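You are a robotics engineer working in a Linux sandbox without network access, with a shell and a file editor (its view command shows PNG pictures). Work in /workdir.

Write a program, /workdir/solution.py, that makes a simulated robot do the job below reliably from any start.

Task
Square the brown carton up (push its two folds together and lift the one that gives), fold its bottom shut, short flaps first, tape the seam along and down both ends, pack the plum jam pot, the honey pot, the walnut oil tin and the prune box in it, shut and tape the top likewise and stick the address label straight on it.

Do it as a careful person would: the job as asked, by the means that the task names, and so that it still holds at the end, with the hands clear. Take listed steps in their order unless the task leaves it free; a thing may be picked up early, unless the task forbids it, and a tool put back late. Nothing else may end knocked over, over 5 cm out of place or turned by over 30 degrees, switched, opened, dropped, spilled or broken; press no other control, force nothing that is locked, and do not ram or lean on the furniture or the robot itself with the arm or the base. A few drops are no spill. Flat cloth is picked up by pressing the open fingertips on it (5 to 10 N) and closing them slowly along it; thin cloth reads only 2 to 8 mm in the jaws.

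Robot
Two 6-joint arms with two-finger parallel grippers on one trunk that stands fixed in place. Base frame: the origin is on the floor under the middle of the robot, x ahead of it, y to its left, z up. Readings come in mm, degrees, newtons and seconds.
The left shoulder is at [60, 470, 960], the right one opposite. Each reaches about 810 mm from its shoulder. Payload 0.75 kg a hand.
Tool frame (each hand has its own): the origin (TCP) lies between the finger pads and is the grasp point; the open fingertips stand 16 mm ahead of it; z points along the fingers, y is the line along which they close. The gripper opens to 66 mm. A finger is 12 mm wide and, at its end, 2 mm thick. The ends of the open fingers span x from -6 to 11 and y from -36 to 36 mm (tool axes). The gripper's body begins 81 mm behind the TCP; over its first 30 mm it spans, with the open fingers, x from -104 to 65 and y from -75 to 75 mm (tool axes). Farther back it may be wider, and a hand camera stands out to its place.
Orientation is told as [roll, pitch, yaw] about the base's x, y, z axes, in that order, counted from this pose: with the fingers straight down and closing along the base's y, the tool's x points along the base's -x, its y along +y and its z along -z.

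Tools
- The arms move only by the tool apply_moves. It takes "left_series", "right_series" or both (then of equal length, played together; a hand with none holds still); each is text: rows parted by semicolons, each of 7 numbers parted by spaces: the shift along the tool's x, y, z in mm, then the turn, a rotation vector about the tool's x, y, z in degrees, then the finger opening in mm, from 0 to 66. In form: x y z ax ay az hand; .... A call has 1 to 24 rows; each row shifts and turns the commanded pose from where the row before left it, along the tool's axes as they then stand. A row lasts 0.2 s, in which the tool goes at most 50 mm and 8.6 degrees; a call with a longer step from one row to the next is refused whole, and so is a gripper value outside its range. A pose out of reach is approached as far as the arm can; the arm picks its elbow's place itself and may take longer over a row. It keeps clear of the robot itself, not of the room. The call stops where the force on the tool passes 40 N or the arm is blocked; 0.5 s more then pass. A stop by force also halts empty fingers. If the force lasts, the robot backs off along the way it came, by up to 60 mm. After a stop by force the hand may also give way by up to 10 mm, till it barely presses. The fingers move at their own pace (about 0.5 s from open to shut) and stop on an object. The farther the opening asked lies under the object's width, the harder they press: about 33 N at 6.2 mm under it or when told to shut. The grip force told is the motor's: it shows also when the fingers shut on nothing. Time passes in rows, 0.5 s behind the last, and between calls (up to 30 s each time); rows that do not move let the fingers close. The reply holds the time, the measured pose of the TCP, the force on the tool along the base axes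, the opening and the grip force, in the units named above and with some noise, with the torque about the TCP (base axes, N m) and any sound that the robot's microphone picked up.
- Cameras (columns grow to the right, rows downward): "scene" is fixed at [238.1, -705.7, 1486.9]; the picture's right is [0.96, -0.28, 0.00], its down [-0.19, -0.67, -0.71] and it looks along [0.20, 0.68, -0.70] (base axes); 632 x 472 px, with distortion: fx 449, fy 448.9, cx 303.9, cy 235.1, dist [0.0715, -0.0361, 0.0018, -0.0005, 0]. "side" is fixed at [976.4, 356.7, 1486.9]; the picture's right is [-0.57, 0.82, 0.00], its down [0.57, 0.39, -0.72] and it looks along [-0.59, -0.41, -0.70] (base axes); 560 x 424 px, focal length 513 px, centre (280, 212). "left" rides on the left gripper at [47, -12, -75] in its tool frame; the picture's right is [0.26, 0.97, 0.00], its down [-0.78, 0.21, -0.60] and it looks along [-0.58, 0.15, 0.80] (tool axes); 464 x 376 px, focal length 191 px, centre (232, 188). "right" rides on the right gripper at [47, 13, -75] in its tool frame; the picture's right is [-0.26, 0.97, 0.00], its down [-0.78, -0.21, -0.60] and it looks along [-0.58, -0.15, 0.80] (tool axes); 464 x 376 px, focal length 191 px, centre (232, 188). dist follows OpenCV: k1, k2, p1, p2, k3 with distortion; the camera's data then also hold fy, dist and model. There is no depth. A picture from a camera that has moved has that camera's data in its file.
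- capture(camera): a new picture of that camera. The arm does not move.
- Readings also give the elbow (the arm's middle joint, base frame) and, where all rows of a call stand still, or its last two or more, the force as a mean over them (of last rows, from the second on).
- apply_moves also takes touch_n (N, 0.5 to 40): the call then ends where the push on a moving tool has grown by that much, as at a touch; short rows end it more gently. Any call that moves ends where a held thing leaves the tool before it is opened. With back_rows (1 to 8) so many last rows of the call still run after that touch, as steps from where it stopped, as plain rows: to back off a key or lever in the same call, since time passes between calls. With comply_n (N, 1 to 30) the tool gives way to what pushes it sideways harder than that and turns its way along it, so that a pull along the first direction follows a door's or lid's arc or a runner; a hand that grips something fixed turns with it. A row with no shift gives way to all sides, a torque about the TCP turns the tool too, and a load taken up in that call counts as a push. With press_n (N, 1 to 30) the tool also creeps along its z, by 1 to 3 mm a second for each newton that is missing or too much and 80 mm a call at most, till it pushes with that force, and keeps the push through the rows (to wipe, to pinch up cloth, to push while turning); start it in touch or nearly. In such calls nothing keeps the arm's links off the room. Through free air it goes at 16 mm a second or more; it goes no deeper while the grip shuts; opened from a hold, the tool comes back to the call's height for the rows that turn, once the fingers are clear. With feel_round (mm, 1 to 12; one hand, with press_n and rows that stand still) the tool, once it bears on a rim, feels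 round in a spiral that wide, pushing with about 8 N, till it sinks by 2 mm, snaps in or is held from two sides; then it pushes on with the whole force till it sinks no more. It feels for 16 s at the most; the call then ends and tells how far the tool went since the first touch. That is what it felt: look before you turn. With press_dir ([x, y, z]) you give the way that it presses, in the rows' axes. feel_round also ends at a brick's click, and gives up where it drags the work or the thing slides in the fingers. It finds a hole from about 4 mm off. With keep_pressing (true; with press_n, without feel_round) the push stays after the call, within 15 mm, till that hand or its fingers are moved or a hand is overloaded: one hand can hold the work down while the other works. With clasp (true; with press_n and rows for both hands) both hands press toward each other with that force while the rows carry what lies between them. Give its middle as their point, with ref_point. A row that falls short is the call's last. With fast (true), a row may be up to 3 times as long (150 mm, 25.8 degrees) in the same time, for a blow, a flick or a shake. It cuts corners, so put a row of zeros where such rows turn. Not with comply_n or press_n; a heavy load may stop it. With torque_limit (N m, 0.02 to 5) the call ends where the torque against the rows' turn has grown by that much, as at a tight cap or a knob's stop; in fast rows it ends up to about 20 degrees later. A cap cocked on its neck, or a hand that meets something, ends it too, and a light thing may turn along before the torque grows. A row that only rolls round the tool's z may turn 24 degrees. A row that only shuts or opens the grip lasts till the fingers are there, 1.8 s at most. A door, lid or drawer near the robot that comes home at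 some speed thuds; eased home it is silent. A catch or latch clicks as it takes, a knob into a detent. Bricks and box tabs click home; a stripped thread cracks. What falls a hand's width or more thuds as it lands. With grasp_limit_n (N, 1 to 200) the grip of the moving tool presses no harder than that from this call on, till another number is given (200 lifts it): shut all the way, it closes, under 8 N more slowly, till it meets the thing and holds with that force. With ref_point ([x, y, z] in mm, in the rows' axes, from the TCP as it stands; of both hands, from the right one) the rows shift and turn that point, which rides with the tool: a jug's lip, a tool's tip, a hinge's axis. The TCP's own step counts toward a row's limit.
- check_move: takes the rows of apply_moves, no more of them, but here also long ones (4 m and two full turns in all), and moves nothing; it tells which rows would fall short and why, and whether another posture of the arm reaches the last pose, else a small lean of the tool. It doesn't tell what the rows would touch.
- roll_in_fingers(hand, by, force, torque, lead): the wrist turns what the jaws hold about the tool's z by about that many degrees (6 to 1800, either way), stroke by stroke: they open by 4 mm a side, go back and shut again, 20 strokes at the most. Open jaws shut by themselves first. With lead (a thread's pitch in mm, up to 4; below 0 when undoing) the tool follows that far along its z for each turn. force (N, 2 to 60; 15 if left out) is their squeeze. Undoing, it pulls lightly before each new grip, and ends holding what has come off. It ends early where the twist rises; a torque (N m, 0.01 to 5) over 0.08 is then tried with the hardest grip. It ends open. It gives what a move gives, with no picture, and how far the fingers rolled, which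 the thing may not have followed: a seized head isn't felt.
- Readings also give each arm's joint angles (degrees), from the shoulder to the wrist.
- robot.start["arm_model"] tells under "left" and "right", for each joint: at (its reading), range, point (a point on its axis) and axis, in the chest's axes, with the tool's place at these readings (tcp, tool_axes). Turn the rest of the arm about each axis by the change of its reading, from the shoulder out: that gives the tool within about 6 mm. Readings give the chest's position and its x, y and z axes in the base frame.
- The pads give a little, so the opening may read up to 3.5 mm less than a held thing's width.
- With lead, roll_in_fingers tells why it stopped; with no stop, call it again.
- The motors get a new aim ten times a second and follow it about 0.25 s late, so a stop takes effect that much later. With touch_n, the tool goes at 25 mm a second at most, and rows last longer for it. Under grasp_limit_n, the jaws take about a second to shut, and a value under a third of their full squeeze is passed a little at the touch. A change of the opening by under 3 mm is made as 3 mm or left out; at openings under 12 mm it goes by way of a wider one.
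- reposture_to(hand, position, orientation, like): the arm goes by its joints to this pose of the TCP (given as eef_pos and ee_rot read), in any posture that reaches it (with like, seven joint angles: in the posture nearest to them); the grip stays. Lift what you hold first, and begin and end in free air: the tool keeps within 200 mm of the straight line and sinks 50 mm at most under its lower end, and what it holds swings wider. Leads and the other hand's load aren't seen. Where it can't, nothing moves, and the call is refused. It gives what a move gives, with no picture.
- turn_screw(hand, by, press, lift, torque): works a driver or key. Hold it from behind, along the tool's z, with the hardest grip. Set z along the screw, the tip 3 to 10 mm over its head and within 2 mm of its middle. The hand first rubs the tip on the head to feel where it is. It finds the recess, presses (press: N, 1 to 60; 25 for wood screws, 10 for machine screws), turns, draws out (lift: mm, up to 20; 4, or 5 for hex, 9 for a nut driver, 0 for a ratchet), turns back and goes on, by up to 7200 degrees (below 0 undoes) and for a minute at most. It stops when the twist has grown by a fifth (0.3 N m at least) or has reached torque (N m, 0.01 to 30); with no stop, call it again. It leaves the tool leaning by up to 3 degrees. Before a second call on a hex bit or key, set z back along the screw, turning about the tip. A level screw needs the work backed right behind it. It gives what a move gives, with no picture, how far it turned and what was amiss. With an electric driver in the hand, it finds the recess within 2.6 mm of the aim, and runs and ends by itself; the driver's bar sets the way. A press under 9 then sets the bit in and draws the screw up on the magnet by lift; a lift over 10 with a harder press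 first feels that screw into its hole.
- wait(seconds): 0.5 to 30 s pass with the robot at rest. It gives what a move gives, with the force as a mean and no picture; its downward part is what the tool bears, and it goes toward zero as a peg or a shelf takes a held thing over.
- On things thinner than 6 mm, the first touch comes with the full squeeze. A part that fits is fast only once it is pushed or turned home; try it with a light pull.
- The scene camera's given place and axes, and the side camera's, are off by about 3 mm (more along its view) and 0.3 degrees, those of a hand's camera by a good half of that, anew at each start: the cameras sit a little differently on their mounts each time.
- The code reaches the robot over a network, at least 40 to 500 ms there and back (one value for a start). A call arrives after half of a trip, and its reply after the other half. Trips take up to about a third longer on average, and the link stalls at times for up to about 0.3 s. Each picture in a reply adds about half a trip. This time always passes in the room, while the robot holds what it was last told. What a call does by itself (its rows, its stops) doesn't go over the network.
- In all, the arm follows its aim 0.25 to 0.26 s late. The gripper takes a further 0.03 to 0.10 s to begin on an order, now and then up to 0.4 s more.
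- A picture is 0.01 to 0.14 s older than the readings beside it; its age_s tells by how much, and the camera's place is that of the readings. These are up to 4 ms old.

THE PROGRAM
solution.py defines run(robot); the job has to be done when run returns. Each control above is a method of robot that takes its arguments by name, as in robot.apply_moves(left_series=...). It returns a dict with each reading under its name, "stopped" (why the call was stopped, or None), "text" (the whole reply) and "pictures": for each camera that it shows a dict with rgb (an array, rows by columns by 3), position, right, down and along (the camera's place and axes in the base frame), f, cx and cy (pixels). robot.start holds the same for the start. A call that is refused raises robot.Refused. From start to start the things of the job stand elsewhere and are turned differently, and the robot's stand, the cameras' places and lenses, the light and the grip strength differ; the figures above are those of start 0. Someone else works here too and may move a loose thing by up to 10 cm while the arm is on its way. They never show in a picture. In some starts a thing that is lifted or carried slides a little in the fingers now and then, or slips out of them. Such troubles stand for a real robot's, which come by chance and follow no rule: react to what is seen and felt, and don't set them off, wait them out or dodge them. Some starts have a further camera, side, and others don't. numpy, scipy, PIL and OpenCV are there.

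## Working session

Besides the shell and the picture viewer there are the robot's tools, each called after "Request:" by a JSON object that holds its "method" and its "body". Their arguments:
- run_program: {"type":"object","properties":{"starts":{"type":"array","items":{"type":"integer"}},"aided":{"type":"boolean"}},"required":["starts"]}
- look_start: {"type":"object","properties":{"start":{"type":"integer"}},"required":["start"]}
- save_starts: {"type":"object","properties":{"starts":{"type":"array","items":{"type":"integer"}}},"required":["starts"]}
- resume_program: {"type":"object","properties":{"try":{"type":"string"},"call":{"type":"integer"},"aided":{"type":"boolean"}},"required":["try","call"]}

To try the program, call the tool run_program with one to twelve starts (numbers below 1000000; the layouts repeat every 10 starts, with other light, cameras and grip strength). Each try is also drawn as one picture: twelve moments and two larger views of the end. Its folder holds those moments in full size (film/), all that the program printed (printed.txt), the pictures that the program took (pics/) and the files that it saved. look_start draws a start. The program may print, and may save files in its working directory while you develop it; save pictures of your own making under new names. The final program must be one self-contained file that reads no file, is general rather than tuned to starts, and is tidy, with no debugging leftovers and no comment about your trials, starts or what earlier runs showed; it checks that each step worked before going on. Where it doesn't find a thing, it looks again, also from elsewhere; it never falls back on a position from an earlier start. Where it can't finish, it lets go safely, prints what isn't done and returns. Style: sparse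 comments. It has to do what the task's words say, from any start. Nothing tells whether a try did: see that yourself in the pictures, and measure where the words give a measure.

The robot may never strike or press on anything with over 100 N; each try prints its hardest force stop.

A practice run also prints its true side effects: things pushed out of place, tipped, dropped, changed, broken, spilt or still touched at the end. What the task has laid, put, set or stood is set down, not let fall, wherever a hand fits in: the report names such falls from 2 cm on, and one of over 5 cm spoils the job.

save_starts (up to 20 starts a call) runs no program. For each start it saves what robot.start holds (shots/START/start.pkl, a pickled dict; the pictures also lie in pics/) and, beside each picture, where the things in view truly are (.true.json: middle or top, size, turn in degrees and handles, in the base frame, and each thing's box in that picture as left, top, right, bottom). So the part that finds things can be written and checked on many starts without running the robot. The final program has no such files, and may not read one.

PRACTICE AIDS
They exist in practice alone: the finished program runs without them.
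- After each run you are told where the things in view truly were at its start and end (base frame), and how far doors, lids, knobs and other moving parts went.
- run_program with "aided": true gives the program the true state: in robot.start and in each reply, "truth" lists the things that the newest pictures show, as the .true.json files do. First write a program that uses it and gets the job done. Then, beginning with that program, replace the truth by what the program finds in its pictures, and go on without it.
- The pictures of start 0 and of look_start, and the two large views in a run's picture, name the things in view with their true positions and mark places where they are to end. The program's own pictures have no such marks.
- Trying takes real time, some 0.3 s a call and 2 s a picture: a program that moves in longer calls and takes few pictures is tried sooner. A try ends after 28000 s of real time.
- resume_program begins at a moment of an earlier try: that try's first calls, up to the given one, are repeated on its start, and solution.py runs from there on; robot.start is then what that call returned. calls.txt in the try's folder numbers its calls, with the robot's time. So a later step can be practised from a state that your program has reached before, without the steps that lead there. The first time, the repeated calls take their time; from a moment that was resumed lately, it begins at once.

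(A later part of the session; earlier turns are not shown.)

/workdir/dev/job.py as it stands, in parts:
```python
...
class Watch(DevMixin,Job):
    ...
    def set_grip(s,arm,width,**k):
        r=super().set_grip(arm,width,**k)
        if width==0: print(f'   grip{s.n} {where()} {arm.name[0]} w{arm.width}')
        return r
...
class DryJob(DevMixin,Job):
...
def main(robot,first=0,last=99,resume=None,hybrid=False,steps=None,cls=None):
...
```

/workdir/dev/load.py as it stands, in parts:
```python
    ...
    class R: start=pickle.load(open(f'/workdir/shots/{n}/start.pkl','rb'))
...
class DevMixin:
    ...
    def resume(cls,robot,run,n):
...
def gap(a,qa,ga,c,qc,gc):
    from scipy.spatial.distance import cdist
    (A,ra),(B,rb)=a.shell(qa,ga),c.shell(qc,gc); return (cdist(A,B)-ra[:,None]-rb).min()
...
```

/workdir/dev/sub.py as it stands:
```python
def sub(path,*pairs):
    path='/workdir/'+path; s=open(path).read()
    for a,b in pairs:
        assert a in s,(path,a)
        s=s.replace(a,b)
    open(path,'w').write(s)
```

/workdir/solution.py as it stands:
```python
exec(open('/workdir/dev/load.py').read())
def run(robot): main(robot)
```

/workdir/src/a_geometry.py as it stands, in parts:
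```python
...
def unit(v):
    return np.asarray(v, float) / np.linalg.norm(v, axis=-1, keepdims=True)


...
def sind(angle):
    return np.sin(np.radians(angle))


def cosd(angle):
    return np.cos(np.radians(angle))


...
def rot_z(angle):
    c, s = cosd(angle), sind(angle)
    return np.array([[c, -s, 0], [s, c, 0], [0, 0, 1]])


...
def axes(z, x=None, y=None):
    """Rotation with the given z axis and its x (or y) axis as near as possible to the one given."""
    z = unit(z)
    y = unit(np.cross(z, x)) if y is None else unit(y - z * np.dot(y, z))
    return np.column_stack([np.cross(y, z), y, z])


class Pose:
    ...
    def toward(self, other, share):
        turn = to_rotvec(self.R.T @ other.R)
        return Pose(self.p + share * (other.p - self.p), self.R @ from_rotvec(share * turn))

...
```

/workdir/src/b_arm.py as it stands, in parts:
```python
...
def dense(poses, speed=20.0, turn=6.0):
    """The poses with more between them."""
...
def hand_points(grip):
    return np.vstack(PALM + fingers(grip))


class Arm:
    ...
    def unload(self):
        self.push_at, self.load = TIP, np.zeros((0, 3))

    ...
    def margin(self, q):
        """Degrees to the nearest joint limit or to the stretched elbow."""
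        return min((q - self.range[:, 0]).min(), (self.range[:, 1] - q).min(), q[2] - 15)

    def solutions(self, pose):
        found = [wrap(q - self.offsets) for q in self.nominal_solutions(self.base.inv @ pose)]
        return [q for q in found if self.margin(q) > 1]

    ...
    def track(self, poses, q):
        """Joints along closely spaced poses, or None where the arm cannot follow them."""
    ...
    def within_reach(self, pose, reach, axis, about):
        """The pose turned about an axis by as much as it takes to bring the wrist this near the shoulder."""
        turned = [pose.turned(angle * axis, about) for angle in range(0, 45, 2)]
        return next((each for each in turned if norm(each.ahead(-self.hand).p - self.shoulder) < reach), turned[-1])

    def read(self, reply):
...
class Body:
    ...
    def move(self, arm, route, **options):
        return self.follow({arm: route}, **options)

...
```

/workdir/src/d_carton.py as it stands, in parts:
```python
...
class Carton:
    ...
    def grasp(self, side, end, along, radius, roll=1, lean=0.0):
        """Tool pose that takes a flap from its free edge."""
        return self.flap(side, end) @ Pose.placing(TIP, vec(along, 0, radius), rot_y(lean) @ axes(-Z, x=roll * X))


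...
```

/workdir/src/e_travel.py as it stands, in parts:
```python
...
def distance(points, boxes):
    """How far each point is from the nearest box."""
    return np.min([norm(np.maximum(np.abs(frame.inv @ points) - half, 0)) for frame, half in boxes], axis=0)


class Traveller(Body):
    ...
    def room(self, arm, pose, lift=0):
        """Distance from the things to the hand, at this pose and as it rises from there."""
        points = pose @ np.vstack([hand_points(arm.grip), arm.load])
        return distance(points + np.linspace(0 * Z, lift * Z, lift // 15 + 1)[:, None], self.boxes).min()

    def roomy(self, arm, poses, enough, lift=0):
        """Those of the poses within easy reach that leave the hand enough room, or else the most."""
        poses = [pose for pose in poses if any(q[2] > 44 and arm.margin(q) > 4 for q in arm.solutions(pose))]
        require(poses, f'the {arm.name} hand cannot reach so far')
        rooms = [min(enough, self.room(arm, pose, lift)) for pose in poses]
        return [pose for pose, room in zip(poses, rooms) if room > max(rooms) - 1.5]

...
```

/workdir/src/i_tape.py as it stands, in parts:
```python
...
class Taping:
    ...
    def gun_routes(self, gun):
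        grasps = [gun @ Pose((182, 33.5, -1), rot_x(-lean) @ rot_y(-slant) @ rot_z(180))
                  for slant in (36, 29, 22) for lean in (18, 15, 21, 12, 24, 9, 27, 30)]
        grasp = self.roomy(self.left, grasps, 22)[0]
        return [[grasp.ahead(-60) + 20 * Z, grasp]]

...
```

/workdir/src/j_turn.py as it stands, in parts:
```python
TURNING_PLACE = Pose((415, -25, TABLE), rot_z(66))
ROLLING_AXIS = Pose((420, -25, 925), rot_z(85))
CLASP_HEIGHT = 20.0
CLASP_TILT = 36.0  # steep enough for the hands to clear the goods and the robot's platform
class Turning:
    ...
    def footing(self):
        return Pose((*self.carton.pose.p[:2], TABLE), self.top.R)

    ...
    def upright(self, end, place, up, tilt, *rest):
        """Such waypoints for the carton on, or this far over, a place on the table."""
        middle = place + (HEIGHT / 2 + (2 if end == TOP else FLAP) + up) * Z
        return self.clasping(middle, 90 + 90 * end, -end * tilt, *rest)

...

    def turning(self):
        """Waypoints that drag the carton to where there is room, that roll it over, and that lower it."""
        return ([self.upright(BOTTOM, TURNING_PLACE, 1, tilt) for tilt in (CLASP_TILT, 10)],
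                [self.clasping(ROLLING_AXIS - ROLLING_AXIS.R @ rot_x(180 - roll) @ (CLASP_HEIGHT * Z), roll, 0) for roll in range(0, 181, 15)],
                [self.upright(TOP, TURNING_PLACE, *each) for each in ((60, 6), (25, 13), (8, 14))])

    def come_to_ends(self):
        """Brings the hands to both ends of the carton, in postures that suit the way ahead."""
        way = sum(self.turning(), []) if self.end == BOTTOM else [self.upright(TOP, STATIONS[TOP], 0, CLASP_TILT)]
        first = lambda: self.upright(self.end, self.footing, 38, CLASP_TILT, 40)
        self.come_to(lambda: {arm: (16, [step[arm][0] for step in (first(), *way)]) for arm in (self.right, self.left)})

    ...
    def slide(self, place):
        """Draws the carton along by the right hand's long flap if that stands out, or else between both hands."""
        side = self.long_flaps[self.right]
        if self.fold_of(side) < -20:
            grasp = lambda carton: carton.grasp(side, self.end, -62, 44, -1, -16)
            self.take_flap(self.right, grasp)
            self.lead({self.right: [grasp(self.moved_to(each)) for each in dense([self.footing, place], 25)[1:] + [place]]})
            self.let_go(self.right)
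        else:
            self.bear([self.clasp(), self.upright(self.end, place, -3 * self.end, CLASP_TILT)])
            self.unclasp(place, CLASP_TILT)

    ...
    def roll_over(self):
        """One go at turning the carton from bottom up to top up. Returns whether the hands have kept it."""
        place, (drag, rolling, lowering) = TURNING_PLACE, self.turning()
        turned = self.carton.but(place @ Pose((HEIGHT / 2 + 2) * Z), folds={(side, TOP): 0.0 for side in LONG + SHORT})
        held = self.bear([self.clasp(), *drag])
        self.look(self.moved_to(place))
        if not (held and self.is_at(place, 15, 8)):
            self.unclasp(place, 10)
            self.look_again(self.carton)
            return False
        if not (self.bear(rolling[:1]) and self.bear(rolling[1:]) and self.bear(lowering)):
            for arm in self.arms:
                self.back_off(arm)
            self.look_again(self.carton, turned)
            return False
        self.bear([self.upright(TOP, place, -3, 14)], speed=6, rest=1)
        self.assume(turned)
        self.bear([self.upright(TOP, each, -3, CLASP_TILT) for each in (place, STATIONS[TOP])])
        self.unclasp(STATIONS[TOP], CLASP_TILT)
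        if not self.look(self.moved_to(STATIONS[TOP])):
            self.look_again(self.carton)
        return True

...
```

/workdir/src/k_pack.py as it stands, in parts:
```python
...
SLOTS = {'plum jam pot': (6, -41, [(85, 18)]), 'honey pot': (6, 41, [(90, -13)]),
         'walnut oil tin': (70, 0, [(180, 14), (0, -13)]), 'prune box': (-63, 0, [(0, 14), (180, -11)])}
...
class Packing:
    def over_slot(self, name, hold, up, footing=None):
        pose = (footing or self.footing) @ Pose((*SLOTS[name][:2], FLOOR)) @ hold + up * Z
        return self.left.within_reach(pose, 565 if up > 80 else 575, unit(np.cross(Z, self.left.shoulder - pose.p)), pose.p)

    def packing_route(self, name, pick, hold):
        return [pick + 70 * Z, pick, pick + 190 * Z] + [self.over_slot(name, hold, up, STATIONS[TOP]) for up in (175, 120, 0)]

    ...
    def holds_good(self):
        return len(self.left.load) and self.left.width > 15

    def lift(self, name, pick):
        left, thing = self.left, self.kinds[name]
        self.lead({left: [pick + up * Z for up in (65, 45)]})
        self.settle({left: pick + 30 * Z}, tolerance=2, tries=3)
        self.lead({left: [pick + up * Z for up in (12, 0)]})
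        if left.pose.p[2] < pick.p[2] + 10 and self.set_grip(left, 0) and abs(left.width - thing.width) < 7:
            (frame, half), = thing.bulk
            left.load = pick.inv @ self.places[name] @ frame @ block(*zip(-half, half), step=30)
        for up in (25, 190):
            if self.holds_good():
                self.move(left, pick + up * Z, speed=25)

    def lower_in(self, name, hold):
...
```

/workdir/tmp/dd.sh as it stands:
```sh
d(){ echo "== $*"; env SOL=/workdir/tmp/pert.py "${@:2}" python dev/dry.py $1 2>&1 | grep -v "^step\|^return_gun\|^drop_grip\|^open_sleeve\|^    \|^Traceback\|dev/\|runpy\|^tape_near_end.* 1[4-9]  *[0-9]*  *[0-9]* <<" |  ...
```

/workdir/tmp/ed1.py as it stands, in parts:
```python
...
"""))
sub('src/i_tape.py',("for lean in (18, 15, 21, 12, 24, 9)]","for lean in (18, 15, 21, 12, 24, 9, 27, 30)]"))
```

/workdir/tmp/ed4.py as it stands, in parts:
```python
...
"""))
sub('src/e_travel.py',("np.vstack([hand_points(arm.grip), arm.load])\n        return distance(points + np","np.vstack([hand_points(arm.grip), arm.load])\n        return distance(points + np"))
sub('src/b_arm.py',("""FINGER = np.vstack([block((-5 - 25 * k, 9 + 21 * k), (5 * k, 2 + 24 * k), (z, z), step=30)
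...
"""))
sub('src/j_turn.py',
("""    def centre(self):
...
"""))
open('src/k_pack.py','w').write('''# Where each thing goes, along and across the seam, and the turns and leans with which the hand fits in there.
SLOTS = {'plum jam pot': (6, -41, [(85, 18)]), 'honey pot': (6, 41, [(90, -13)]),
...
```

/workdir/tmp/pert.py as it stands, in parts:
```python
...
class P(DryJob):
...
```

```bash
cd /workdir && cat > tmp/ed6.py <<'EOF'
import sys; sys.path.insert(0,'dev')
from sub import sub
sub('src/j_turn.py',("TURNING_PLACE = Pose((415, -25, TABLE), rot_z(66))\n",
"""TURNING_PLACES = [Pose((x, y, TABLE), rot_z(turn)) for turn in (66, 62) for x in (415, 425) for y in (-25, -15, -35, -45)]
"""),
("""    def turning(self):
        \"\"\"Waypoints that drag the carton to where there is room, that roll it over, and that lower it.\"\"\"
        return ([self.upright(BOTTOM, TURNING_PLACE, 1, tilt) for tilt in (CLASP_TILT, 10)],
""","""    def turning_place(self):
        \"\"\"Where the nearly level hands keep clear of the goods and the label's feeder.\"\"\"
        others = [box for name, boxes in self.things.items() if name != 'carton' for box in boxes]
        hands = lambda place: [pose @ hand_points(16) for end in (BOTTOM, TOP) for pose, *_ in self.upright(end, place, -3, 12).values()]
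        return max(TURNING_PLACES, key=lambda place: min(14, distance(np.vstack(hands(place)), others).min()))

    def turning(self, place):
        \"\"\"Waypoints that drag the carton to this place, that roll it over, and that lower it.\"\"\"
        return ([self.upright(BOTTOM, place, 1, tilt) for tilt in (CLASP_TILT, 10)],
"""),
("[self.upright(TOP, TURNING_PLACE, *each)","[self.upright(TOP, place, *each)"),
("way = sum(self.turning(), [])","way = sum(self.turning(self.turning_place()), [])"),
("        place, (drag, rolling, lowering) = TURNING_PLACE, self.turning()\n","        place = self.turning_place()\n        drag, rolling, lowering = self.turning(place)\n"))
EOF
python tmp/ed6.py && cat >> tmp/pert.py <<'EOF'
# a good is lost: DROPAT="name index,x,y,yaw,lie"
if os.environ.get('DROPAT'):
    i,x,y,w,lie=map(float,os.environ['DROPAT'].split(','))
    def lift(s,name,pick):
        print('lift',name,'room',round(s.room(s.left,pick,120)),'carton',s.footing.p,file=sys.stderr)
        DryJob.lift(s,name,pick)
        if name==list(GOODS)[int(i)] and not done.get('drop'): done['drop']=1; s.left.unload()
    P.lift=lift
    class M: pass
    def DROP(lies):
        m=M(); m.thing=lies[int(lie)]; m.pose=Pose((x,y,TABLE),rot_z(w*(len(m.thing.turns)>1))); return m
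EOF
(for n in 0 3 6; do python dev/dry.py $n 2>&1 | tail -12; done) & (for n in 7 8 2; do python dev/dry.py $n 2>&1 | tail -12; done); wait
```

```text
tape_near_end       19    61   70   45   30   42   36   16   55   77 <<
return_gun           6    47   85    6   54   60   62  301    0   77 <<
drop_grip            2    49   85    6   54   60   62  376    0   77 <<
roll_over            7    52  119    2   26   81   29  227   57    9 <<
take_gun             5    48   66    6   20   52   41   99   77   77 <<
tape_near_end       20    58   66   33   20   42   41   16   47   77 <<
return_gun           6    47   83    6   44   60   64  240    0   77 <<
drop_grip            2    49   83    6   44   60   64  311    0   77 <<
close_in             3    52  174   13    4   95   42  559   77   28 <<
take_label           7    52  166   13    4   95   19  538   77    4 <<
back_off             1    56  138   40   40   86    8  177   77   77 <<
dry ok 565 calls
hold_flat           10    50  132    6   46   21   45  174   77   77 <<
open_sleeve         33    73   78   15   37   12   17   15   24   75 <<
tape_near_end       19    58   70   43   30   44   36   16   55   77 <<
return_gun           6    46   85    5   54   64   62  291    0   77 <<
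drop_grip            2    48   85    5   54   64   62  359    0   77 <<
roll_over            7    55  119    5   26   81   29  227   68    9 <<
take_gun             5    48   66    6   20   55   41   84   77   77 <<
tape_near_end       20    56   66   33   20   44   41   16   47   77 <<
return_gun           6    46   83    5   44   64   64  231    0   77 <<
drop_grip            2    48   83    5   44   64   64  297    0   77 <<
back_off             1    56  138   40   40   86    8  177   77   77 <<
dry ok 571 calls
step               calls  q2 L,R  margin   |q4|   gap  furniture
open_sleeve         33    73   78   15   37   12   17   15   24   75 <<
tape_near_end       19    59   70   44   30   44   36   16   55   77 <<
return_gun           7    45   85    5   54   66   62  250    0   77 <<
drop_grip            2    47   85    5   54   66   62  345    0   77 <<
close_in             3    58   88    6   52   76   74  333   77   77 <<
tape_near_end       20    56   66   33   20   44   41   16   47   77 <<
return_gun           6    45   83    5   44   66   64  219    0   77 <<
drop_grip            2    47   83    5   44   66   64  283    0   77 <<
back_off             1    56  138   40   40   86    8  177   77   77 <<
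dry ok 567 calls
step               calls  q2 L,R  margin   |q4|   gap  furniture
open_sleeve         33    73   78   15   37   12   17   15   24   75 <<
take_gun             5    46   70    6   30   52   36   79   77   77 <<
tape_near_end       19    60   70   45   30   43   36   16   55   77 <<
return_gun           7    48   85    6   54   63   62  250    0   77 <<
drop_grip            2    50   85    6   54   63   62  351    0   77 <<
take_gun             5    45   66    4   20   55   41   69   77   77 <<
tape_near_end       20    57   66   33   20   43   41   16   47   77 <<
return_gun           6    48   83    6   44   63   64  219    0   77 <<
drop_grip            2    50   83    6   44   63   64  288    0   77 <<
back_off             1    56  138   40   40   86    8  177   77   77 <<
dry ok 574 calls
step               calls  q2 L,R  margin   |q4|   gap  furniture
open_sleeve         33    73   78   15   37   12   17   15   24   75 <<
take_gun             4    47   70    6   30   60   36   77   77   77 <<
tape_near_end       19    56   70   41   30   49   36   16   55   77 <<
return_gun           7    45   85    5   54   66   62  250    0   77 <<
drop_grip            2    47   85    5   54   66   62  345    0   77 <<
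tape_near_end       20    56   66   33   20   44   41   16   47   77 <<
return_gun           6    45   83    5   44   66   64  219    0   77 <<
drop_grip            2    47   83    5   44   66   64  283    0   77 <<
back_off             1    56  138   40   40   86    8  177   77   77 <<
dry ok 567 calls
open_sleeve         33    73   78   15   37   12   17   15   24   75 <<
take_gun             5    50   70    7   30   54   36   77   77   77 <<
tape_near_end       19    59   70   44   30   44   36   16   55   77 <<
return_gun           7    48   85    6   54   63   62  250    0   77 <<
drop_grip            2    50   85    6   54   63   62  352    0   77 <<
roll_over            7    55  119    6   26   81   29  227   74    9 <<
take_gun             5    50   66    7   20   54   41   77   77   77 <<
tape_near_end       20    56   66   33   20   44   41   16   47   77 <<
return_gun           6    48   83    6   44   63   64  221    0   77 <<
drop_grip            2    50   83    6   44   63   64  289    0   77 <<
back_off             1    56  138   40   40   86    8  177   77   77 <<
dry ok 572 calls
```

```bash
cd /workdir && python - <<'EOF'
import sys; sys.path.insert(0,'dev')
from sub import sub
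sub('src/e_travel.py',("def roomy(self, arm, poses, enough, lift=0):","def roomy(self, arm, poses, enough, lift=0, elbow=46):"),("any(q[2] > 44 and","any(q[2] > elbow and"))
sub('src/i_tape.py',("self.roomy(self.left, grasps, 22)[0]","self.roomy(self.left, grasps, 22, elbow=44)[0]"))
EOF
cat > tmp/t3.py <<'EOF'
exec(open('/workdir/dev/load.py').read())
import glob
for run in sorted(glob.glob('runs/088_start*')):
    n=min(int(p.split('_')[-1][:-4]) for p in glob.glob(run+'/state_*.pkl'))
    b=Watch.resume(None,run[5:],n); o=[]
    for pl in [TURNING_PLACES[k] for k in (0,8,10,11,14,15)]:
        way=sum(b.turning(pl),[]); a=b.left
        best=None
        for q in a.solutions(way[0][a][0]):
            p=a.track(dense([w[a][0] for w in way]),q)
            if p:
                p=np.array(p); m=np.minimum(p-a.range[:,0],a.range[:,1]-p); k=np.unravel_index(m.argmin(),m.shape)
                if not best or m.min()>best[0]: best=(m.min(),k[1],k[0],len(p),p[k])
        o.append(best and f'{best[0]:.0f} j{best[1]} {best[2]}/{best[3]} {best[4]:.0f}')
    pl=b.turning_place(); print(run[-2:],pl.p[:2],round(pl.yaw),b.left.offsets,o)
print(b.left.range.T)
EOF
python tmp/t3.py
```

```text
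60 [425. -45.] 62 [ 0.6 -0.   0.4 -2.1 -1.   0.4] ['9 j1 53/54 61', '5 j1 53/54 65', '4 j1 53/54 66', '3 j1 53/54 67', '1 j1 53/54 69', '2 j1 54/55 68']
61 [415. -25.] 66 [-0.8 -0.1  0.1  1.9 -0.2 -1.8] ['10 j1 53/54 60', '5 j1 53/54 65', '4 j1 53/54 66', '3 j1 53/54 67', '2 j1 53/54 68', '3 j1 54/55 67']
62 [415. -25.] 66 [-0.1  0.  -0.8  0.1  0.6 -4.7] ['10 j1 53/54 60', '6 j1 53/54 64', '5 j1 53/54 65', '4 j1 53/54 66', '2 j1 53/54 68', '3 j1 54/55 67']
63 [415. -35.] 66 [-0.4  0.2  0.1  3.3 -2.6  0.2] ['9 j1 53/54 61', '5 j1 53/54 65', '4 j1 53/54 66', '3 j1 53/54 67', '2 j1 53/54 68', '3 j1 54/55 67']
64 [415. -15.] 66 [ 0.4  0.3  0.1 -1.2 -2.2 -6.6] ['10 j1 53/54 60', '5 j1 53/54 65', '4 j1 53/54 66', '3 j1 53/54 67', '2 j1 53/54 68', '3 j1 54/55 67']
65 [415. -25.] 66 [-1.   0.1  0.3  2.9  1.9 -1.1] ['9 j1 53/54 61', '5 j1 53/54 65', '4 j1 53/54 66', '3 j1 53/54 67', '2 j1 53/54 68', '3 j1 54/55 67']
66 [415. -45.] 66 [-0.1  0.8 -0.2 -1.8  3.   0.7] ['10 j1 53/54 60', '5 j1 53/54 65', '4 j1 53/54 66', '4 j1 53/54 66', '2 j1 53/54 68', '3 j1 54/55 67']
67 [415. -45.] 62 [ 0.   0.  -0.5  0.4 -0.6  1.1] ['9 j1 53/54 61', '5 j1 53/54 65', '4 j1 53/54 66', '3 j1 53/54 67', '2 j1 53/54 68', '3 j1 54/55 67']
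68 [415. -45.] 66 [ 0.5 -0.1 -0.1 -1.5 -1.3 -1. ] ['10 j1 53/54 60', '5 j1 53/54 65', '4 j1 53/54 66', '3 j1 53/54 67', '2 j1 53/54 68', '3 j1 54/55 67']
69 [415. -45.] 66 [-0.1  0.2  0.7  2.9 -1.7  1.2] ['9 j1 53/54 61', '4 j1 53/54 66', '3 j1 53/54 67', '3 j1 53/54 67', '1 j1 53/54 69', '2 j1 54/55 68']
70 [425. -45.] 62 [ 0.4  0.3  0.2 -2.  -1.   0.1] ['9 j1 53/54 61', '5 j1 53/54 65', '4 j1 53/54 66', '3 j1 53/54 67', '2 j1 53/54 68', '3 j1 54/55 67']
72 [415. -25.] 66 [-0.3 -0.1 -0.9  0.1  0.7 -4.7] ['10 j1 53/54 60', '6 j1 53/54 64', '5 j1 53/54 65', '4 j1 53/54 66', '2 j1 53/54 68', '3 j1 54/55 67']
[[-175. -104.    2. -175. -105. -175.]
 [ 175.   70.  178.  175.  126.  175.]]
```

```bash
cd /workdir && python - <<'EOF'
import sys; sys.path.insert(0,'dev')
from sub import sub
sub('src/j_turn.py',("""        return max(TURNING_PLACES, key=lambda place: min(14, distance(np.vstack(hands(place)), others).min()))
""","""        easy = lambda place: any(self.left.margin(q) > 3 for q in self.left.solutions(self.upright(TOP, place, -3, 14)[self.left][0]))
        return max(TURNING_PLACES, key=lambda place: (easy(place), min(14, distance(np.vstack(hands(place)), others).min())))
"""),("for turn in (66, 62) for x in (415, 425)","for turn in (66, 63) for x in (415, 425, 432)"))
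EOF
cat > tmp/t3.py <<'EOF'
exec(open('/workdir/dev/load.py').read())
import glob
for run in sorted(glob.glob('runs/088_start*')):
    n=min(int(p.split('_')[-1][:-4]) for p in glob.glob(run+'/state_*.pkl'))
    b=Watch.resume(None,run[5:],n); o=[]; t0=time.time()
    pl=b.turning_place(); t=time.time()-t0
    goods=[x for k,v in b.things.items() if k in GOODS for x in v]; fe=b.things['label']
    poses=[pose for end,tilt in ((BOTTOM,10),(TOP,14)) for pose,*_ in b.upright(end,pl,-3,tilt).values()]
    P=np.vstack([p@hand_points(16) for p in poses]); w=b.upright(TOP,pl,-3,14)[b.left][0]
    print(run[-2:],pl.p[:2],round(pl.yaw),f'{distance(P,goods).min():3.0f}/{distance(P,fe).min():3.0f}',b.left.solutions(w)[0],round(w.gap(Pose(R=pl.R@axes(vec(-cosd(14),0,-sind(14)),y=-Z)))[1]),f'{t:.2f}s')
EOF
python tmp/t3.py; . tmp/dd.sh; (d 1 DROPAT=0,385,190,30,1; d 3 DROPAT=2,420,60,100,1; d 5 DROPAT=3,470,200,-40,2) > tmp/o1 & (d 4 DROPAT=1,340,180,30,0; d 7 DROPAT=2,560,180,20,2;  d 9 DROPAT=1,420,50,20,1) > tmp/o2; wait; cat tmp/o1 tmp/o2 | grep -v "^take_gun\|^back_off\|^tape_near"
```

```text
60 [432. -35.] 66  12/ 25 [ 21.8  66.3  56.9  79.8  84.8 -33.3] 0 0.05s
61 [415. -25.] 66  23/ 17 [ 23.1  62.   66.6  76.   82.9 -36.2] 0 0.05s
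62 [415. -25.] 66  14/ 17 [ 22.2  61.5  67.4  77.6  82.2 -33.2] 0 0.05s
63 [415. -35.] 66   5/ 13 [ 23.6  62.8  64.4  75.   84.8 -36.8] 0 0.05s
64 [415. -15.] 66  11/ 20 [ 20.6  61.3  67.8  78.6  85.9 -32.3] 0 0.05s
65 [415. -25.] 66  20/ 19 [ 23.3  62.2  65.7  75.   80.9 -36.6] 0 0.05s
66 [415. -45.] 66  14/ 17 [ 24.1  63.2  63.3  80.9  78.9 -36.6] 0 0.05s
67 [415. -35.] 63  10/ 37 [ 23.3  66.2  57.1  75.9  86.1 -34.1] 0 0.05s
68 [415. -45.] 66  21/ 54 [ 23.4  63.2  63.4  80.1  83.  -34.8] 0 0.05s
69 [415. -45.] 66  24/ 56 [ 24.2  64.1  62.   76.   83.5 -37. ] 0 0.05s
70 [432. -45.] 66  11/ 21 [ 22.8  66.9  55.5  80.   84.3 -32.1] 0 0.05s
72 [415. -25.] 66  14/ 17 [ 22.5  61.5  67.5  77.7  82.  -33. ] 0 0.05s
== 1 DROPAT=0,385,190,30,1
lift plum jam pot room 32 carton [397.  28. 740.]
lift plum jam pot room 16 carton [422. -57. 740.]
lift honey pot room 34 carton [397.  28. 740.]
lift walnut oil tin room 22 carton [397.  28. 740.]
lift prune box room 30 carton [397.  28. 740.]
dry ok 615 calls
== 3 DROPAT=2,420,60,100,1
lift plum jam pot room 18 carton [397.  28. 740.]
lift honey pot room 59 carton [397.  28. 740.]
lift walnut oil tin room 12 carton [397.  28. 740.]
lift prune box room 73 carton [397.  28. 740.]
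close_in             3    58   88    6   52   76   74  333   77   77 <<
dry ok 563 calls
== 5 DROPAT=3,470,200,-40,2
lift plum jam pot room 15 carton [397.  28. 740.]
lift honey pot room 35 carton [397.  28. 740.]
lift walnut oil tin room 43 carton [397.  28. 740.]
lift prune box room 104 carton [397.  28. 740.]
lift prune box room 35 carton [422. -57. 740.]
dry ok 618 calls
== 4 DROPAT=1,340,180,30,0
lift plum jam pot room 21 carton [397.  28. 740.]
lift honey pot room 82 carton [397.  28. 740.]
lift honey pot room 16 carton [422. -57. 740.]
lift walnut oil tin room 21 carton [397.  28. 740.]
lift prune box room 42 carton [397.  28. 740.]
dry ok 614 calls
== 7 DROPAT=2,560,180,20,2
lift honey pot room 47 carton [397.  28. 740.]
lift walnut oil tin room 6 carton [397.  28. 740.]
lift walnut oil tin room 29 carton [422. -57. 740.]
lift prune box room 27 carton [397.  28. 740.]
hold_flat           10    50  132    6   46   21   45  174   77   77 <<
roll_over            7    55  119    4   26   81   29  227   68    9 <<
lift                 8    34   88   19   52   64   74  289   77   77 <<
take_flap            7    34   71   19   33   95   74  249   77   77 <<
slide                5    34   71   19   30   95   71  167   77   77 <<
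let_go               2    34   68   19   30   95   71  167   77   77 <<
make_way             1    34   88   19   52   95   74  292   77   77 <<
dry ok 618 calls
== 9 DROPAT=1,420,50,20,1
lift plum jam pot room 15 carton [397.  28. 740.]
lift honey pot room 21 carton [397.  28. 740.]
lift walnut oil tin room 37 carton [397.  28. 740.]
lift prune box room 91 carton [397.  28. 740.]
roll_over            7    55  119    6   26   81   29  227   74    9 <<
lift                 8    23   89    6   52   85   74  360   77   77 <<
dry ok 567 calls
```

```bash
cd /workdir && python - <<'EOF'
import sys; sys.path.insert(0,'dev')
from sub import sub
sub('src/j_turn.py',("for turn in (66, 63) for x in (415, 425, 432) for y in (-25, -15, -35, -45)]","for turn in (66, 64) for x in (415, 424, 433) for y in (-25, -18, -32, -39, -46)]"))
sub('src/k_pack.py',("""    def over_slot(self, name, hold, up, footing=None):
        pose = (footing or self.footing) @ Pose((*SLOTS[name][:2], FLOOR)) @ hold + up * Z
        return self.left.within_reach(pose, 565 if up > 80 else 575, unit(np.cross(Z, self.left.shoulder - pose.p)), pose.p)
""","""    def raised(self, pose, up):
        \"\"\"The pose this much higher, leaning toward the left shoulder if the arm would be stretched.\"\"\"
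        pose += up * Z
        return self.left.within_reach(pose, 565 if up > 80 else 575, unit(np.cross(Z, self.left.shoulder - pose.p)), pose.p)

    def over_slot(self, name, hold, up, footing=None):
        return self.raised((footing or self.footing) @ Pose((*SLOTS[name][:2], FLOOR)) @ hold, up)
"""),("[pick + 70 * Z, pick, pick + 190 * Z] +","[pick + 70 * Z, pick, self.raised(pick, 190)] +"),
("""        for up in (25, 190):
            if self.holds_good():
                self.move(left, pick + up * Z, speed=25)
""","""        for route in (pick + 25 * Z, [pick + 70 * Z, self.raised(pick, 190)]):
            if self.holds_good():
                self.move(left, route, speed=25)
"""))
EOF
python tmp/t3.py | cut -c1-30 | tr '\n' ';'; . tmp/dd.sh; (d 9 DROPAT=1,420,50,20,1;  d 0 AMP=25 SEED=2; d 5 AMP=30 SEED=3 FORCE=expect3) > tmp/o1 & (d 7 DROPAT=2,560,180,20,2; d 6 AMP=30 SEED=1 FORCE=fold_first_flap; d 8 AMP=20 SEED=4 FORCE=is_taped) > tmp/o2; wait; cat tmp/o1 tmp/o2 | grep -v "^take_gun\|^back_off\|^tape_near\|^lift .* room"
cat > dev/x90.py <<'EOF'
exec(open('/workdir/dev/load.py').read())
class Clumsy(Watch):
    plan=None
    def lower_in(s,name,hold):
        if s.plan and s.plan[0]==name and s.holds_good():
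            share=s.plan[1]; s.plan=None; L=s.left; print('INJECT',s.n,name,share)
            s.move(L,L.aim.toward(s.over_slot(name,hold,175),share),speed=25); s.set_grip(L,OPEN); s.set_grip(L,0)
        return super().lower_in(name,hold)
def run(robot):
    n=int(os.getcwd().split('start')[-1]) if 'start' in os.getcwd() else -1
    Clumsy.plan={64:('plum jam pot',0.55),70:('walnut oil tin',0.35),73:('honey pot',0.95),75:('prune box',0.6),77:('walnut oil tin',0.75),72:('honey pot',0.4)}.get(n)
    main(robot,cls=Clumsy)
EOF
grep -c INJECT runs/089_start0/dev.txt; grep DROPPED runs/089_start0/dev.txt | head -2 | cut -c1-150;  grep DROPPED runs/089_start1/dev.txt | head -2 | cut -c1-150; cat runs/089_start0/printed.txt | head -5
```

```text
60 [433. -32.] 66  10/ 25 [ 21;61 [415. -32.] 66  29/ 11 [ 23;62 [415. -32.] 66  15/ 12 [ 22;63 [415. -39.] 66   8/  9 [ 24;64 [415. -18.] 66  13/ 19 [ 20;65 [415. -25.] 66  20/ 19 [ 23;66 [415. -46.] 66  14/ 17 [ 24;67 [415. -46.] 64  11/ 31 [ 24;68 [415. -39.] 66  16/ 56 [ 22;69 [415. -46.] 66  25/ 56 [ 24;70 [433. -32.] 66  10/ 25 [ 21;72 [415. -32.] 66  15/ 11 [ 23;== 9 DROPAT=1,420,50,20,1
roll_over            7    55  119    6   26   81   29  227   74    9 <<
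dry ok 567 calls
== 0 AMP=25 SEED=2
clasp                4    53  132   15   43   95   30  227   77    1 <<
roll_over            7    55  119    4   26   81   29  227   65    9 <<
close_in             3    50  174   12    4   96   42  559   77   28 <<
take_label           7    50  166   12    4   96   19  537   77    4 <<
dry ok 628 calls
== 5 AMP=30 SEED=3 FORCE=expect3
forced expect fold_first_flap ('back',)
unclasp              2    51  131   12   42   99   26  263   77    1 <<
dry ok 707 calls
== 7 DROPAT=2,560,180,20,2
hold_flat           10    50  132    6   46   21   45  174   77   77 <<
roll_over            7    55  119    4   26   81   29  227   65    9 <<
close_in             3    44   88   18   52   50   74  327   77   77 <<
lift                 8    44   88   13   52   77   74  327   77   77 <<
dry ok 590 calls
== 6 AMP=30 SEED=1 FORCE=fold_first_flap
unclasp              2    50  131   12   42   99   26  263   77    1 <<
clasp                4    50  127   13   48   98   30  227   77    1 <<
roll_over            7    55  119    6   26   81   29  227   74    9 <<
take_flap            7    54   38   30   17   96   74   60   77   77 <<
come_behind          5    79   45   45   13   62   45  109   77   77 <<
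lay_label           22    88  119   34   40    8   34   53   77   77 <<
dry ok 697 calls
== 8 AMP=20 SEED=4 FORCE=is_taped
roll_over            7    55  119    7   26   81   29  227   77    9 <<
lay_label           22   101  118   41   39    6   28   53   77   71 <<
dry ok 688 calls
0
DROPPED plum jam pot {'name': 'plum jam pot', 'centre': [466.0, -50.0, 784.0], 'size': [52.0, 52.0, 62.0], 'yaw': -128.0, 'tilt': 0, 'foot_top_z': [75
DROPPED honey pot {'name': 'honey pot', 'centre': [433.0, 83.0, 780.0], 'size': [52.0, 52.0, 62.0], 'yaw': -85.0, 'tilt': 2, 'foot_top_z': [748.0, 812
DROPPED plum jam pot {'name': 'plum jam pot', 'centre': [403.0, 101.0, 774.0], 'size': [52.0, 52.0, 62.0], 'yaw': 33.0, 'tilt': 92, 'foot_top_z': [742
DROPPED honey pot {'name': 'honey pot', 'centre': [532.0, 118.0, 779.0], 'size': [52.0, 52.0, 62.0], 'yaw': 77.0, 'tilt': 2, 'foot_top_z': [747.0, 811
all done
```

```bash
cd /workdir && python - <<'EOF'
import numpy as np
for n in (0,1,2):
    r=np.random.default_rng(n); s=[(400,90),(520,130),(440,-10),(380,170)]; r.shuffle(s); print(n,s)
import sys; sys.path.insert(0,'dev')
from sub import sub
sub('src/j_turn.py',("carton.grasp(side, self.end, -62, 44, -1, -16)","carton.grasp(side, self.end, -62, 44, -1, -28)"))
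EOF
. tmp/dd.sh; (d 6 AMP=30 SEED=1 FORCE=fold_first_flap) > tmp/o1 & (d 1 AMP=35 SEED=5 DROPAT=0,385,190,30,1) > tmp/o2; wait; cat tmp/o1 tmp/o2 | grep -v "^take_gun\|^back_off\|^tape_near\|^lift .* room"
```

```text
0 [(440, -10), (400, 90), (520, 130), (380, 170)]
1 [(400, 90), (520, 130), (440, -10), (380, 170)]
2 [(380, 170), (440, -10), (400, 90), (520, 130)]
== 6 AMP=30 SEED=1 FORCE=fold_first_flap
unclasp              2    50  131   12   42   99   26  263   77    1 <<
clasp                4    50  127   13   48   98   30  227   77    1 <<
roll_over            7    55  119    6   26   81   29  227   74    9 <<
come_behind          5    79   45   45   13   62   45  109   77   77 <<
lay_label           22    88  119   34   40    8   34   53   77   77 <<
dry ok 698 calls
== 1 AMP=35 SEED=5 DROPAT=0,385,190,30,1
tape_far_end        17    47   80   31   42   52   43   64   77   77 <<
clasp                4    49  125   12   50   89   32  225   77    1 <<
close_in             3    56   88    4   52   83   74  342   77   77 <<
dry ok 706 calls
```

```bash
cd /workdir && cp dev/x90.py solution.py && cp -r src old/src_090
python dev/dry.py 3 2>&1 | tail -1
```

```text
dry ok 567 calls
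```

Request:
{"method": "run_program", "body": {"starts": [61,63,65,67,69,64,72,68,70,73,75,77], "aided": true}}

```text
start 61: the program ran to its end; ended at 1156 s after 902 calls; force stops 0; side effects: none; picture: runs/090_start61/film.png
truly, at the start (base frame, mm): brown carton middle [473.0, 35.0, 742.0], turned -90.0 degrees; plum jam pot middle [363.0, 393.0, 771.0], turned -31.0 degrees; brown carton inside top [428.0, 35.0, 818.0], turned -90.0 degrees; honey pot middle [386.0, 303.0, 771.0], turned -84.0 degrees; walnut oil tin middle [534.0, 261.0, 770.0], turned -46.0 degrees; prune box middle [548.0, 369.0, 760.0], turned -64.0 degrees; address label middle [410.0, -340.0, 815.0], turned -90.0 degrees; brown carton back bottom flap middle [384.0, -115.0, 751.0], turned to 0.0 degrees (shut 90.0, open 0.0); brown carton front bottom flap middle [384.0, 35.0, 742.0], turned to 0.0 degrees (shut 90.0, open 0.0); brown carton left bottom flap middle [388.0, 70.0, 748.0], turned to 0.0 degrees (shut 90.0, open 0.0); brown carton right bottom flap middle [388.0, -150.0, 744.0], turned to -0.0 degrees (shut 90.0, open 0.0); brown carton back wall middle [473.0, -115.0, 751.0], turned to 178.0 degrees (shut 90.0, open 0.0); brown carton left wall middle [473.0, 70.0, 748.0], turned to 2.0 degrees (shut 90.0, open 0.0); brown carton right wall middle [473.0, -150.0, 744.0], turned to 2.0 degrees (shut 90.0, open 0.0); brown carton left top flap middle [558.0, 70.0, 748.0], turned to 0.0 degrees (shut 90.0, open 0.0); red tape gun middle [677.0, 211.0, 769.0], turned -90.0 degrees
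truly, at the end (base frame, mm): brown carton middle [452.0, -13.0, 792.0], turned -128.0 degrees; address label middle [413.0, 12.0, 845.0], turned -38.0 degrees; brown carton right top flap middle [343.0, -25.0, 839.0], turned to 90.0 degrees (shut 90.0, open 0.0); brown carton right wall middle [320.0, -56.0, 792.0], turned to 87.4 degrees (shut 90.0, open 0.0); brown carton back top flap middle [358.0, 53.0, 843.0], turned to 90.0 degrees (shut 90.0, open 0.0); brown carton front top flap middle [422.0, 10.0, 843.0], turned to 90.3 degrees (shut 90.0, open 0.0); brown carton left top flap middle [437.0, 88.0, 839.0], turned to 90.0 degrees (shut 90.0, open 0.0); brown carton back wall middle [328.0, 77.0, 792.0], turned to 92.6 degrees (shut 90.0, open 0.0); brown carton left wall middle [459.0, 119.0, 792.0], turned to 87.4 degrees (shut 90.0, open 0.0); label feeder middle [436.0, -340.0, 777.0], turned -90.0 degrees; red tape gun middle [661.0, 210.0, 769.0], turned -88.0 degrees
truly, parts that move: brown carton back bottom flap turns from 90 (shut) to 0 (open) degrees: 0 at the start, -93.5 to 90.3 on the way, 90 at the end; brown carton front bottom flap turns from 90 (shut) to 0 (open) degrees: 0 at the start, -72.1 to 90.3 on the way, 90 at the end; brown carton left bottom flap turns from 90 (shut) to 0 (open) degrees: 0 at the start, 0 to 111.6 on the way, 89.7 at the end; brown carton right bottom flap turns from 90 (shut) to 0 (open) degrees: -0 at the start, -19.5 to 113.5 on the way, 89.7 at the end; brown carton back wall turns from 90 (shut) to 0 (open) degrees: 178 at the start, 45 to 178 on the way, 92.6 at the end; brown carton left wall turns from 90 (shut) to 0 (open) degrees: 2 at the start, 2 to 135 on the way, 87.4 at the end; brown carton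 right wall turns from 90 (shut) to 0 (open) degrees: 2 at the start, 2 to 135 on the way, 87.4 at the end; brown carton left top flap turns from 90 (shut) to 0 (open) degrees: 0 at the start, -75.2 to 113.8 on the way, 90 at the end
all done

start 63: the program ran to its end; ended at 1277 s after 882 calls; force stops 0; side effects: none; picture: runs/090_start63/film.png
truly, at the start (base frame, mm): brown carton middle [473.0, 35.0, 742.0], turned -90.0 degrees; plum jam pot middle [407.0, 255.0, 771.0], turned -152.0 degrees; brown carton inside top [428.0, 35.0, 818.0], turned -90.0 degrees; honey pot middle [384.0, 364.0, 771.0], turned 133.0 degrees; walnut oil tin middle [505.0, 248.0, 770.0], turned 145.0 degrees; prune box middle [498.0, 345.0, 760.0], turned 54.0 degrees; address label middle [410.0, -340.0, 815.0], turned -90.0 degrees; brown carton back bottom flap middle [384.0, -115.0, 751.0], turned to 0.0 degrees (shut 90.0, open 0.0); brown carton back wall middle [473.0, -115.0, 751.0], turned to 178.0 degrees (shut 90.0, open 0.0); brown carton front bottom flap middle [384.0, 35.0, 742.0], turned to 0.0 degrees (shut 90.0, open 0.0); brown carton left bottom flap middle [388.0, 70.0, 748.0], turned to 0.0 degrees (shut 90.0, open 0.0); brown carton left wall middle [473.0, 70.0, 748.0], turned to 2.0 degrees (shut 90.0, open 0.0); brown carton back top flap middle [562.0, -115.0, 751.0], turned to 0.0 degrees (shut 90.0, open 0.0); label feeder middle [436.0, -340.0, 777.0], turned -90.0 degrees; brown carton front top flap middle [562.0, 35.0, 742.0], turned to 0.0 degrees (shut 90.0, open 0.0); brown carton left top flap middle [558.0, 70.0, 748.0], turned to 0.0 degrees (shut 90.0, open 0.0)
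truly, at the end (base frame, mm): brown carton middle [452.0, -19.0, 792.0], turned -128.0 degrees; address label middle [414.0, 3.0, 845.0], turned -40.0 degrees; brown carton right top flap middle [343.0, -31.0, 839.0], turned to 90.0 degrees (shut 90.0, open 0.0); brown carton right wall middle [320.0, -62.0, 792.0], turned to 87.4 degrees (shut 90.0, open 0.0); brown carton back top flap middle [357.0, 47.0, 843.0], turned to 90.0 degrees (shut 90.0, open 0.0); brown carton front top flap middle [422.0, 5.0, 843.0], turned to 90.3 degrees (shut 90.0, open 0.0); brown carton left top flap middle [436.0, 83.0, 839.0], turned to 90.0 degrees (shut 90.0, open 0.0); brown carton back wall middle [327.0, 71.0, 792.0], turned to 92.6 degrees (shut 90.0, open 0.0); brown carton left wall middle [458.0, 114.0, 792.0], turned to 87.4 degrees (shut 90.0, open 0.0); label feeder middle [436.0, -340.0, 777.0], turned -90.0 degrees
truly, parts that move: brown carton back bottom flap turns from 90 (shut) to 0 (open) degrees: 0 at the start, -93.9 to 90.3 on the way, 90 at the end; brown carton back wall turns from 90 (shut) to 0 (open) degrees: 178 at the start, 45 to 178 on the way, 92.6 at the end; brown carton front bottom flap turns from 90 (shut) to 0 (open) degrees: 0 at the start, -71.6 to 90.3 on the way, 90 at the end; brown carton left bottom flap turns from 90 (shut) to 0 (open) degrees: 0 at the start, 0 to 110.8 on the way, 89.7 at the end; brown carton left wall turns from 90 (shut) to 0 (open) degrees: 2 at the start, 2 to 135 on the way, 87.4 at the end; brown carton back top flap turns from 90 (shut) to 0 (open) degrees: 0 at the start, -75.5 to 90.3 on the way, 90 at the end; brown carton front top flap turns from 90 (shut) to 0 (open) degrees: 0 at the start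, -78 to 90.3 on the way, 90.3 at the end; brown carton left top flap turns from 90 (shut) to 0 (open) degrees: 0 at the start, -77.2 to 112.7 on the way, 90 at the end
all done

start 65: the program ran to its end; ended at 1227 s after 882 calls; force stops 0; side effects: none; picture: runs/090_start65/film.png
truly, at the start (base frame, mm): brown carton middle [432.0, 32.0, 742.0], turned -95.0 degrees; plum jam pot middle [418.0, 238.0, 771.0], turned 26.0 degrees; brown carton inside top [387.0, 36.0, 818.0], turned -95.0 degrees; honey pot middle [361.0, 328.0, 771.0], turned -90.0 degrees; walnut oil tin middle [554.0, 285.0, 770.0], turned -103.0 degrees; prune box middle [463.0, 385.0, 760.0], turned 128.0 degrees; address label middle [432.0, -349.0, 815.0], turned -84.0 degrees; brown carton back bottom flap middle [330.0, -109.0, 751.0], turned to 0.0 degrees (shut 90.0, open 0.0); brown carton back wall middle [418.0, -117.0, 751.0], turned to 178.0 degrees (shut 90.0, open 0.0); brown carton right bottom flap middle [330.0, -145.0, 744.0], turned to -0.0 degrees (shut 90.0, open 0.0); brown carton right wall middle [415.0, -152.0, 744.0], turned to 2.0 degrees (shut 90.0, open 0.0); brown carton front bottom flap middle [343.0, 40.0, 742.0], turned to 0.0 degrees (shut 90.0, open 0.0); brown carton left bottom flap middle [350.0, 75.0, 748.0], turned to 0.0 degrees (shut 90.0, open 0.0); brown carton back top flap middle [507.0, -125.0, 751.0], turned to 0.0 degrees (shut 90.0, open 0.0); brown carton left wall middle [435.0, 67.0, 748.0], turned to 2.0 degrees (shut 90.0, open 0.0); brown carton right top flap middle [500.0, -160.0, 744.0], turned to -0.0 degrees (shut 90.0, open 0.0)
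truly, at the end (base frame, mm): brown carton middle [460.0, -22.0, 792.0], turned -131.0 degrees; address label middle [420.0, 4.0, 845.0], turned -40.0 degrees; brown carton right top flap middle [350.0, -29.0, 839.0], turned to 90.0 degrees (shut 90.0, open 0.0); brown carton right wall middle [326.0, -59.0, 792.0], turned to 87.4 degrees (shut 90.0, open 0.0); brown carton back top flap middle [368.0, 48.0, 843.0], turned to 90.0 degrees (shut 90.0, open 0.0); brown carton front top flap middle [431.0, 3.0, 843.0], turned to 90.3 degrees (shut 90.0, open 0.0); brown carton left top flap middle [448.0, 81.0, 839.0], turned to 90.0 degrees (shut 90.0, open 0.0); brown carton back wall middle [339.0, 73.0, 792.0], turned to 92.6 degrees (shut 90.0, open 0.0); brown carton left wall middle [472.0, 111.0, 792.0], turned to 87.4 degrees (shut 90.0, open 0.0); label feeder middle [458.0, -346.0, 777.0], turned -84.0 degrees
truly, parts that move: brown carton back bottom flap turns from 90 (shut) to 0 (open) degrees: 0 at the start, -92 to 90.3 on the way, 90 at the end; brown carton back wall turns from 90 (shut) to 0 (open) degrees: 178 at the start, 45 to 178 on the way, 92.6 at the end; brown carton right bottom flap turns from 90 (shut) to 0 (open) degrees: -0 at the start, -21.2 to 114.8 on the way, 89.7 at the end; brown carton right wall turns from 90 (shut) to 0 (open) degrees: 2 at the start, 2 to 135 on the way, 87.4 at the end; brown carton front bottom flap turns from 90 (shut) to 0 (open) degrees: 0 at the start, -71.3 to 90.3 on the way, 90 at the end; brown carton left bottom flap turns from 90 (shut) to 0 (open) degrees: 0 at the start, 0 to 108.8 on the way, 89.7 at the end; brown carton back top flap turns from 90 (shut) to 0 (open) degrees: 0 at the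 start, -76.7 to 90.3 on the way, 90 at the end; brown carton left wall turns from 90 (shut) to 0 (open) degrees: 2 at the start, 2 to 135 on the way, 87.4 at the end
all done

start 67: the program ran to its end; ended at 1190 s after 888 calls; force stops 0; side effects: none; picture: runs/090_start67/film.png
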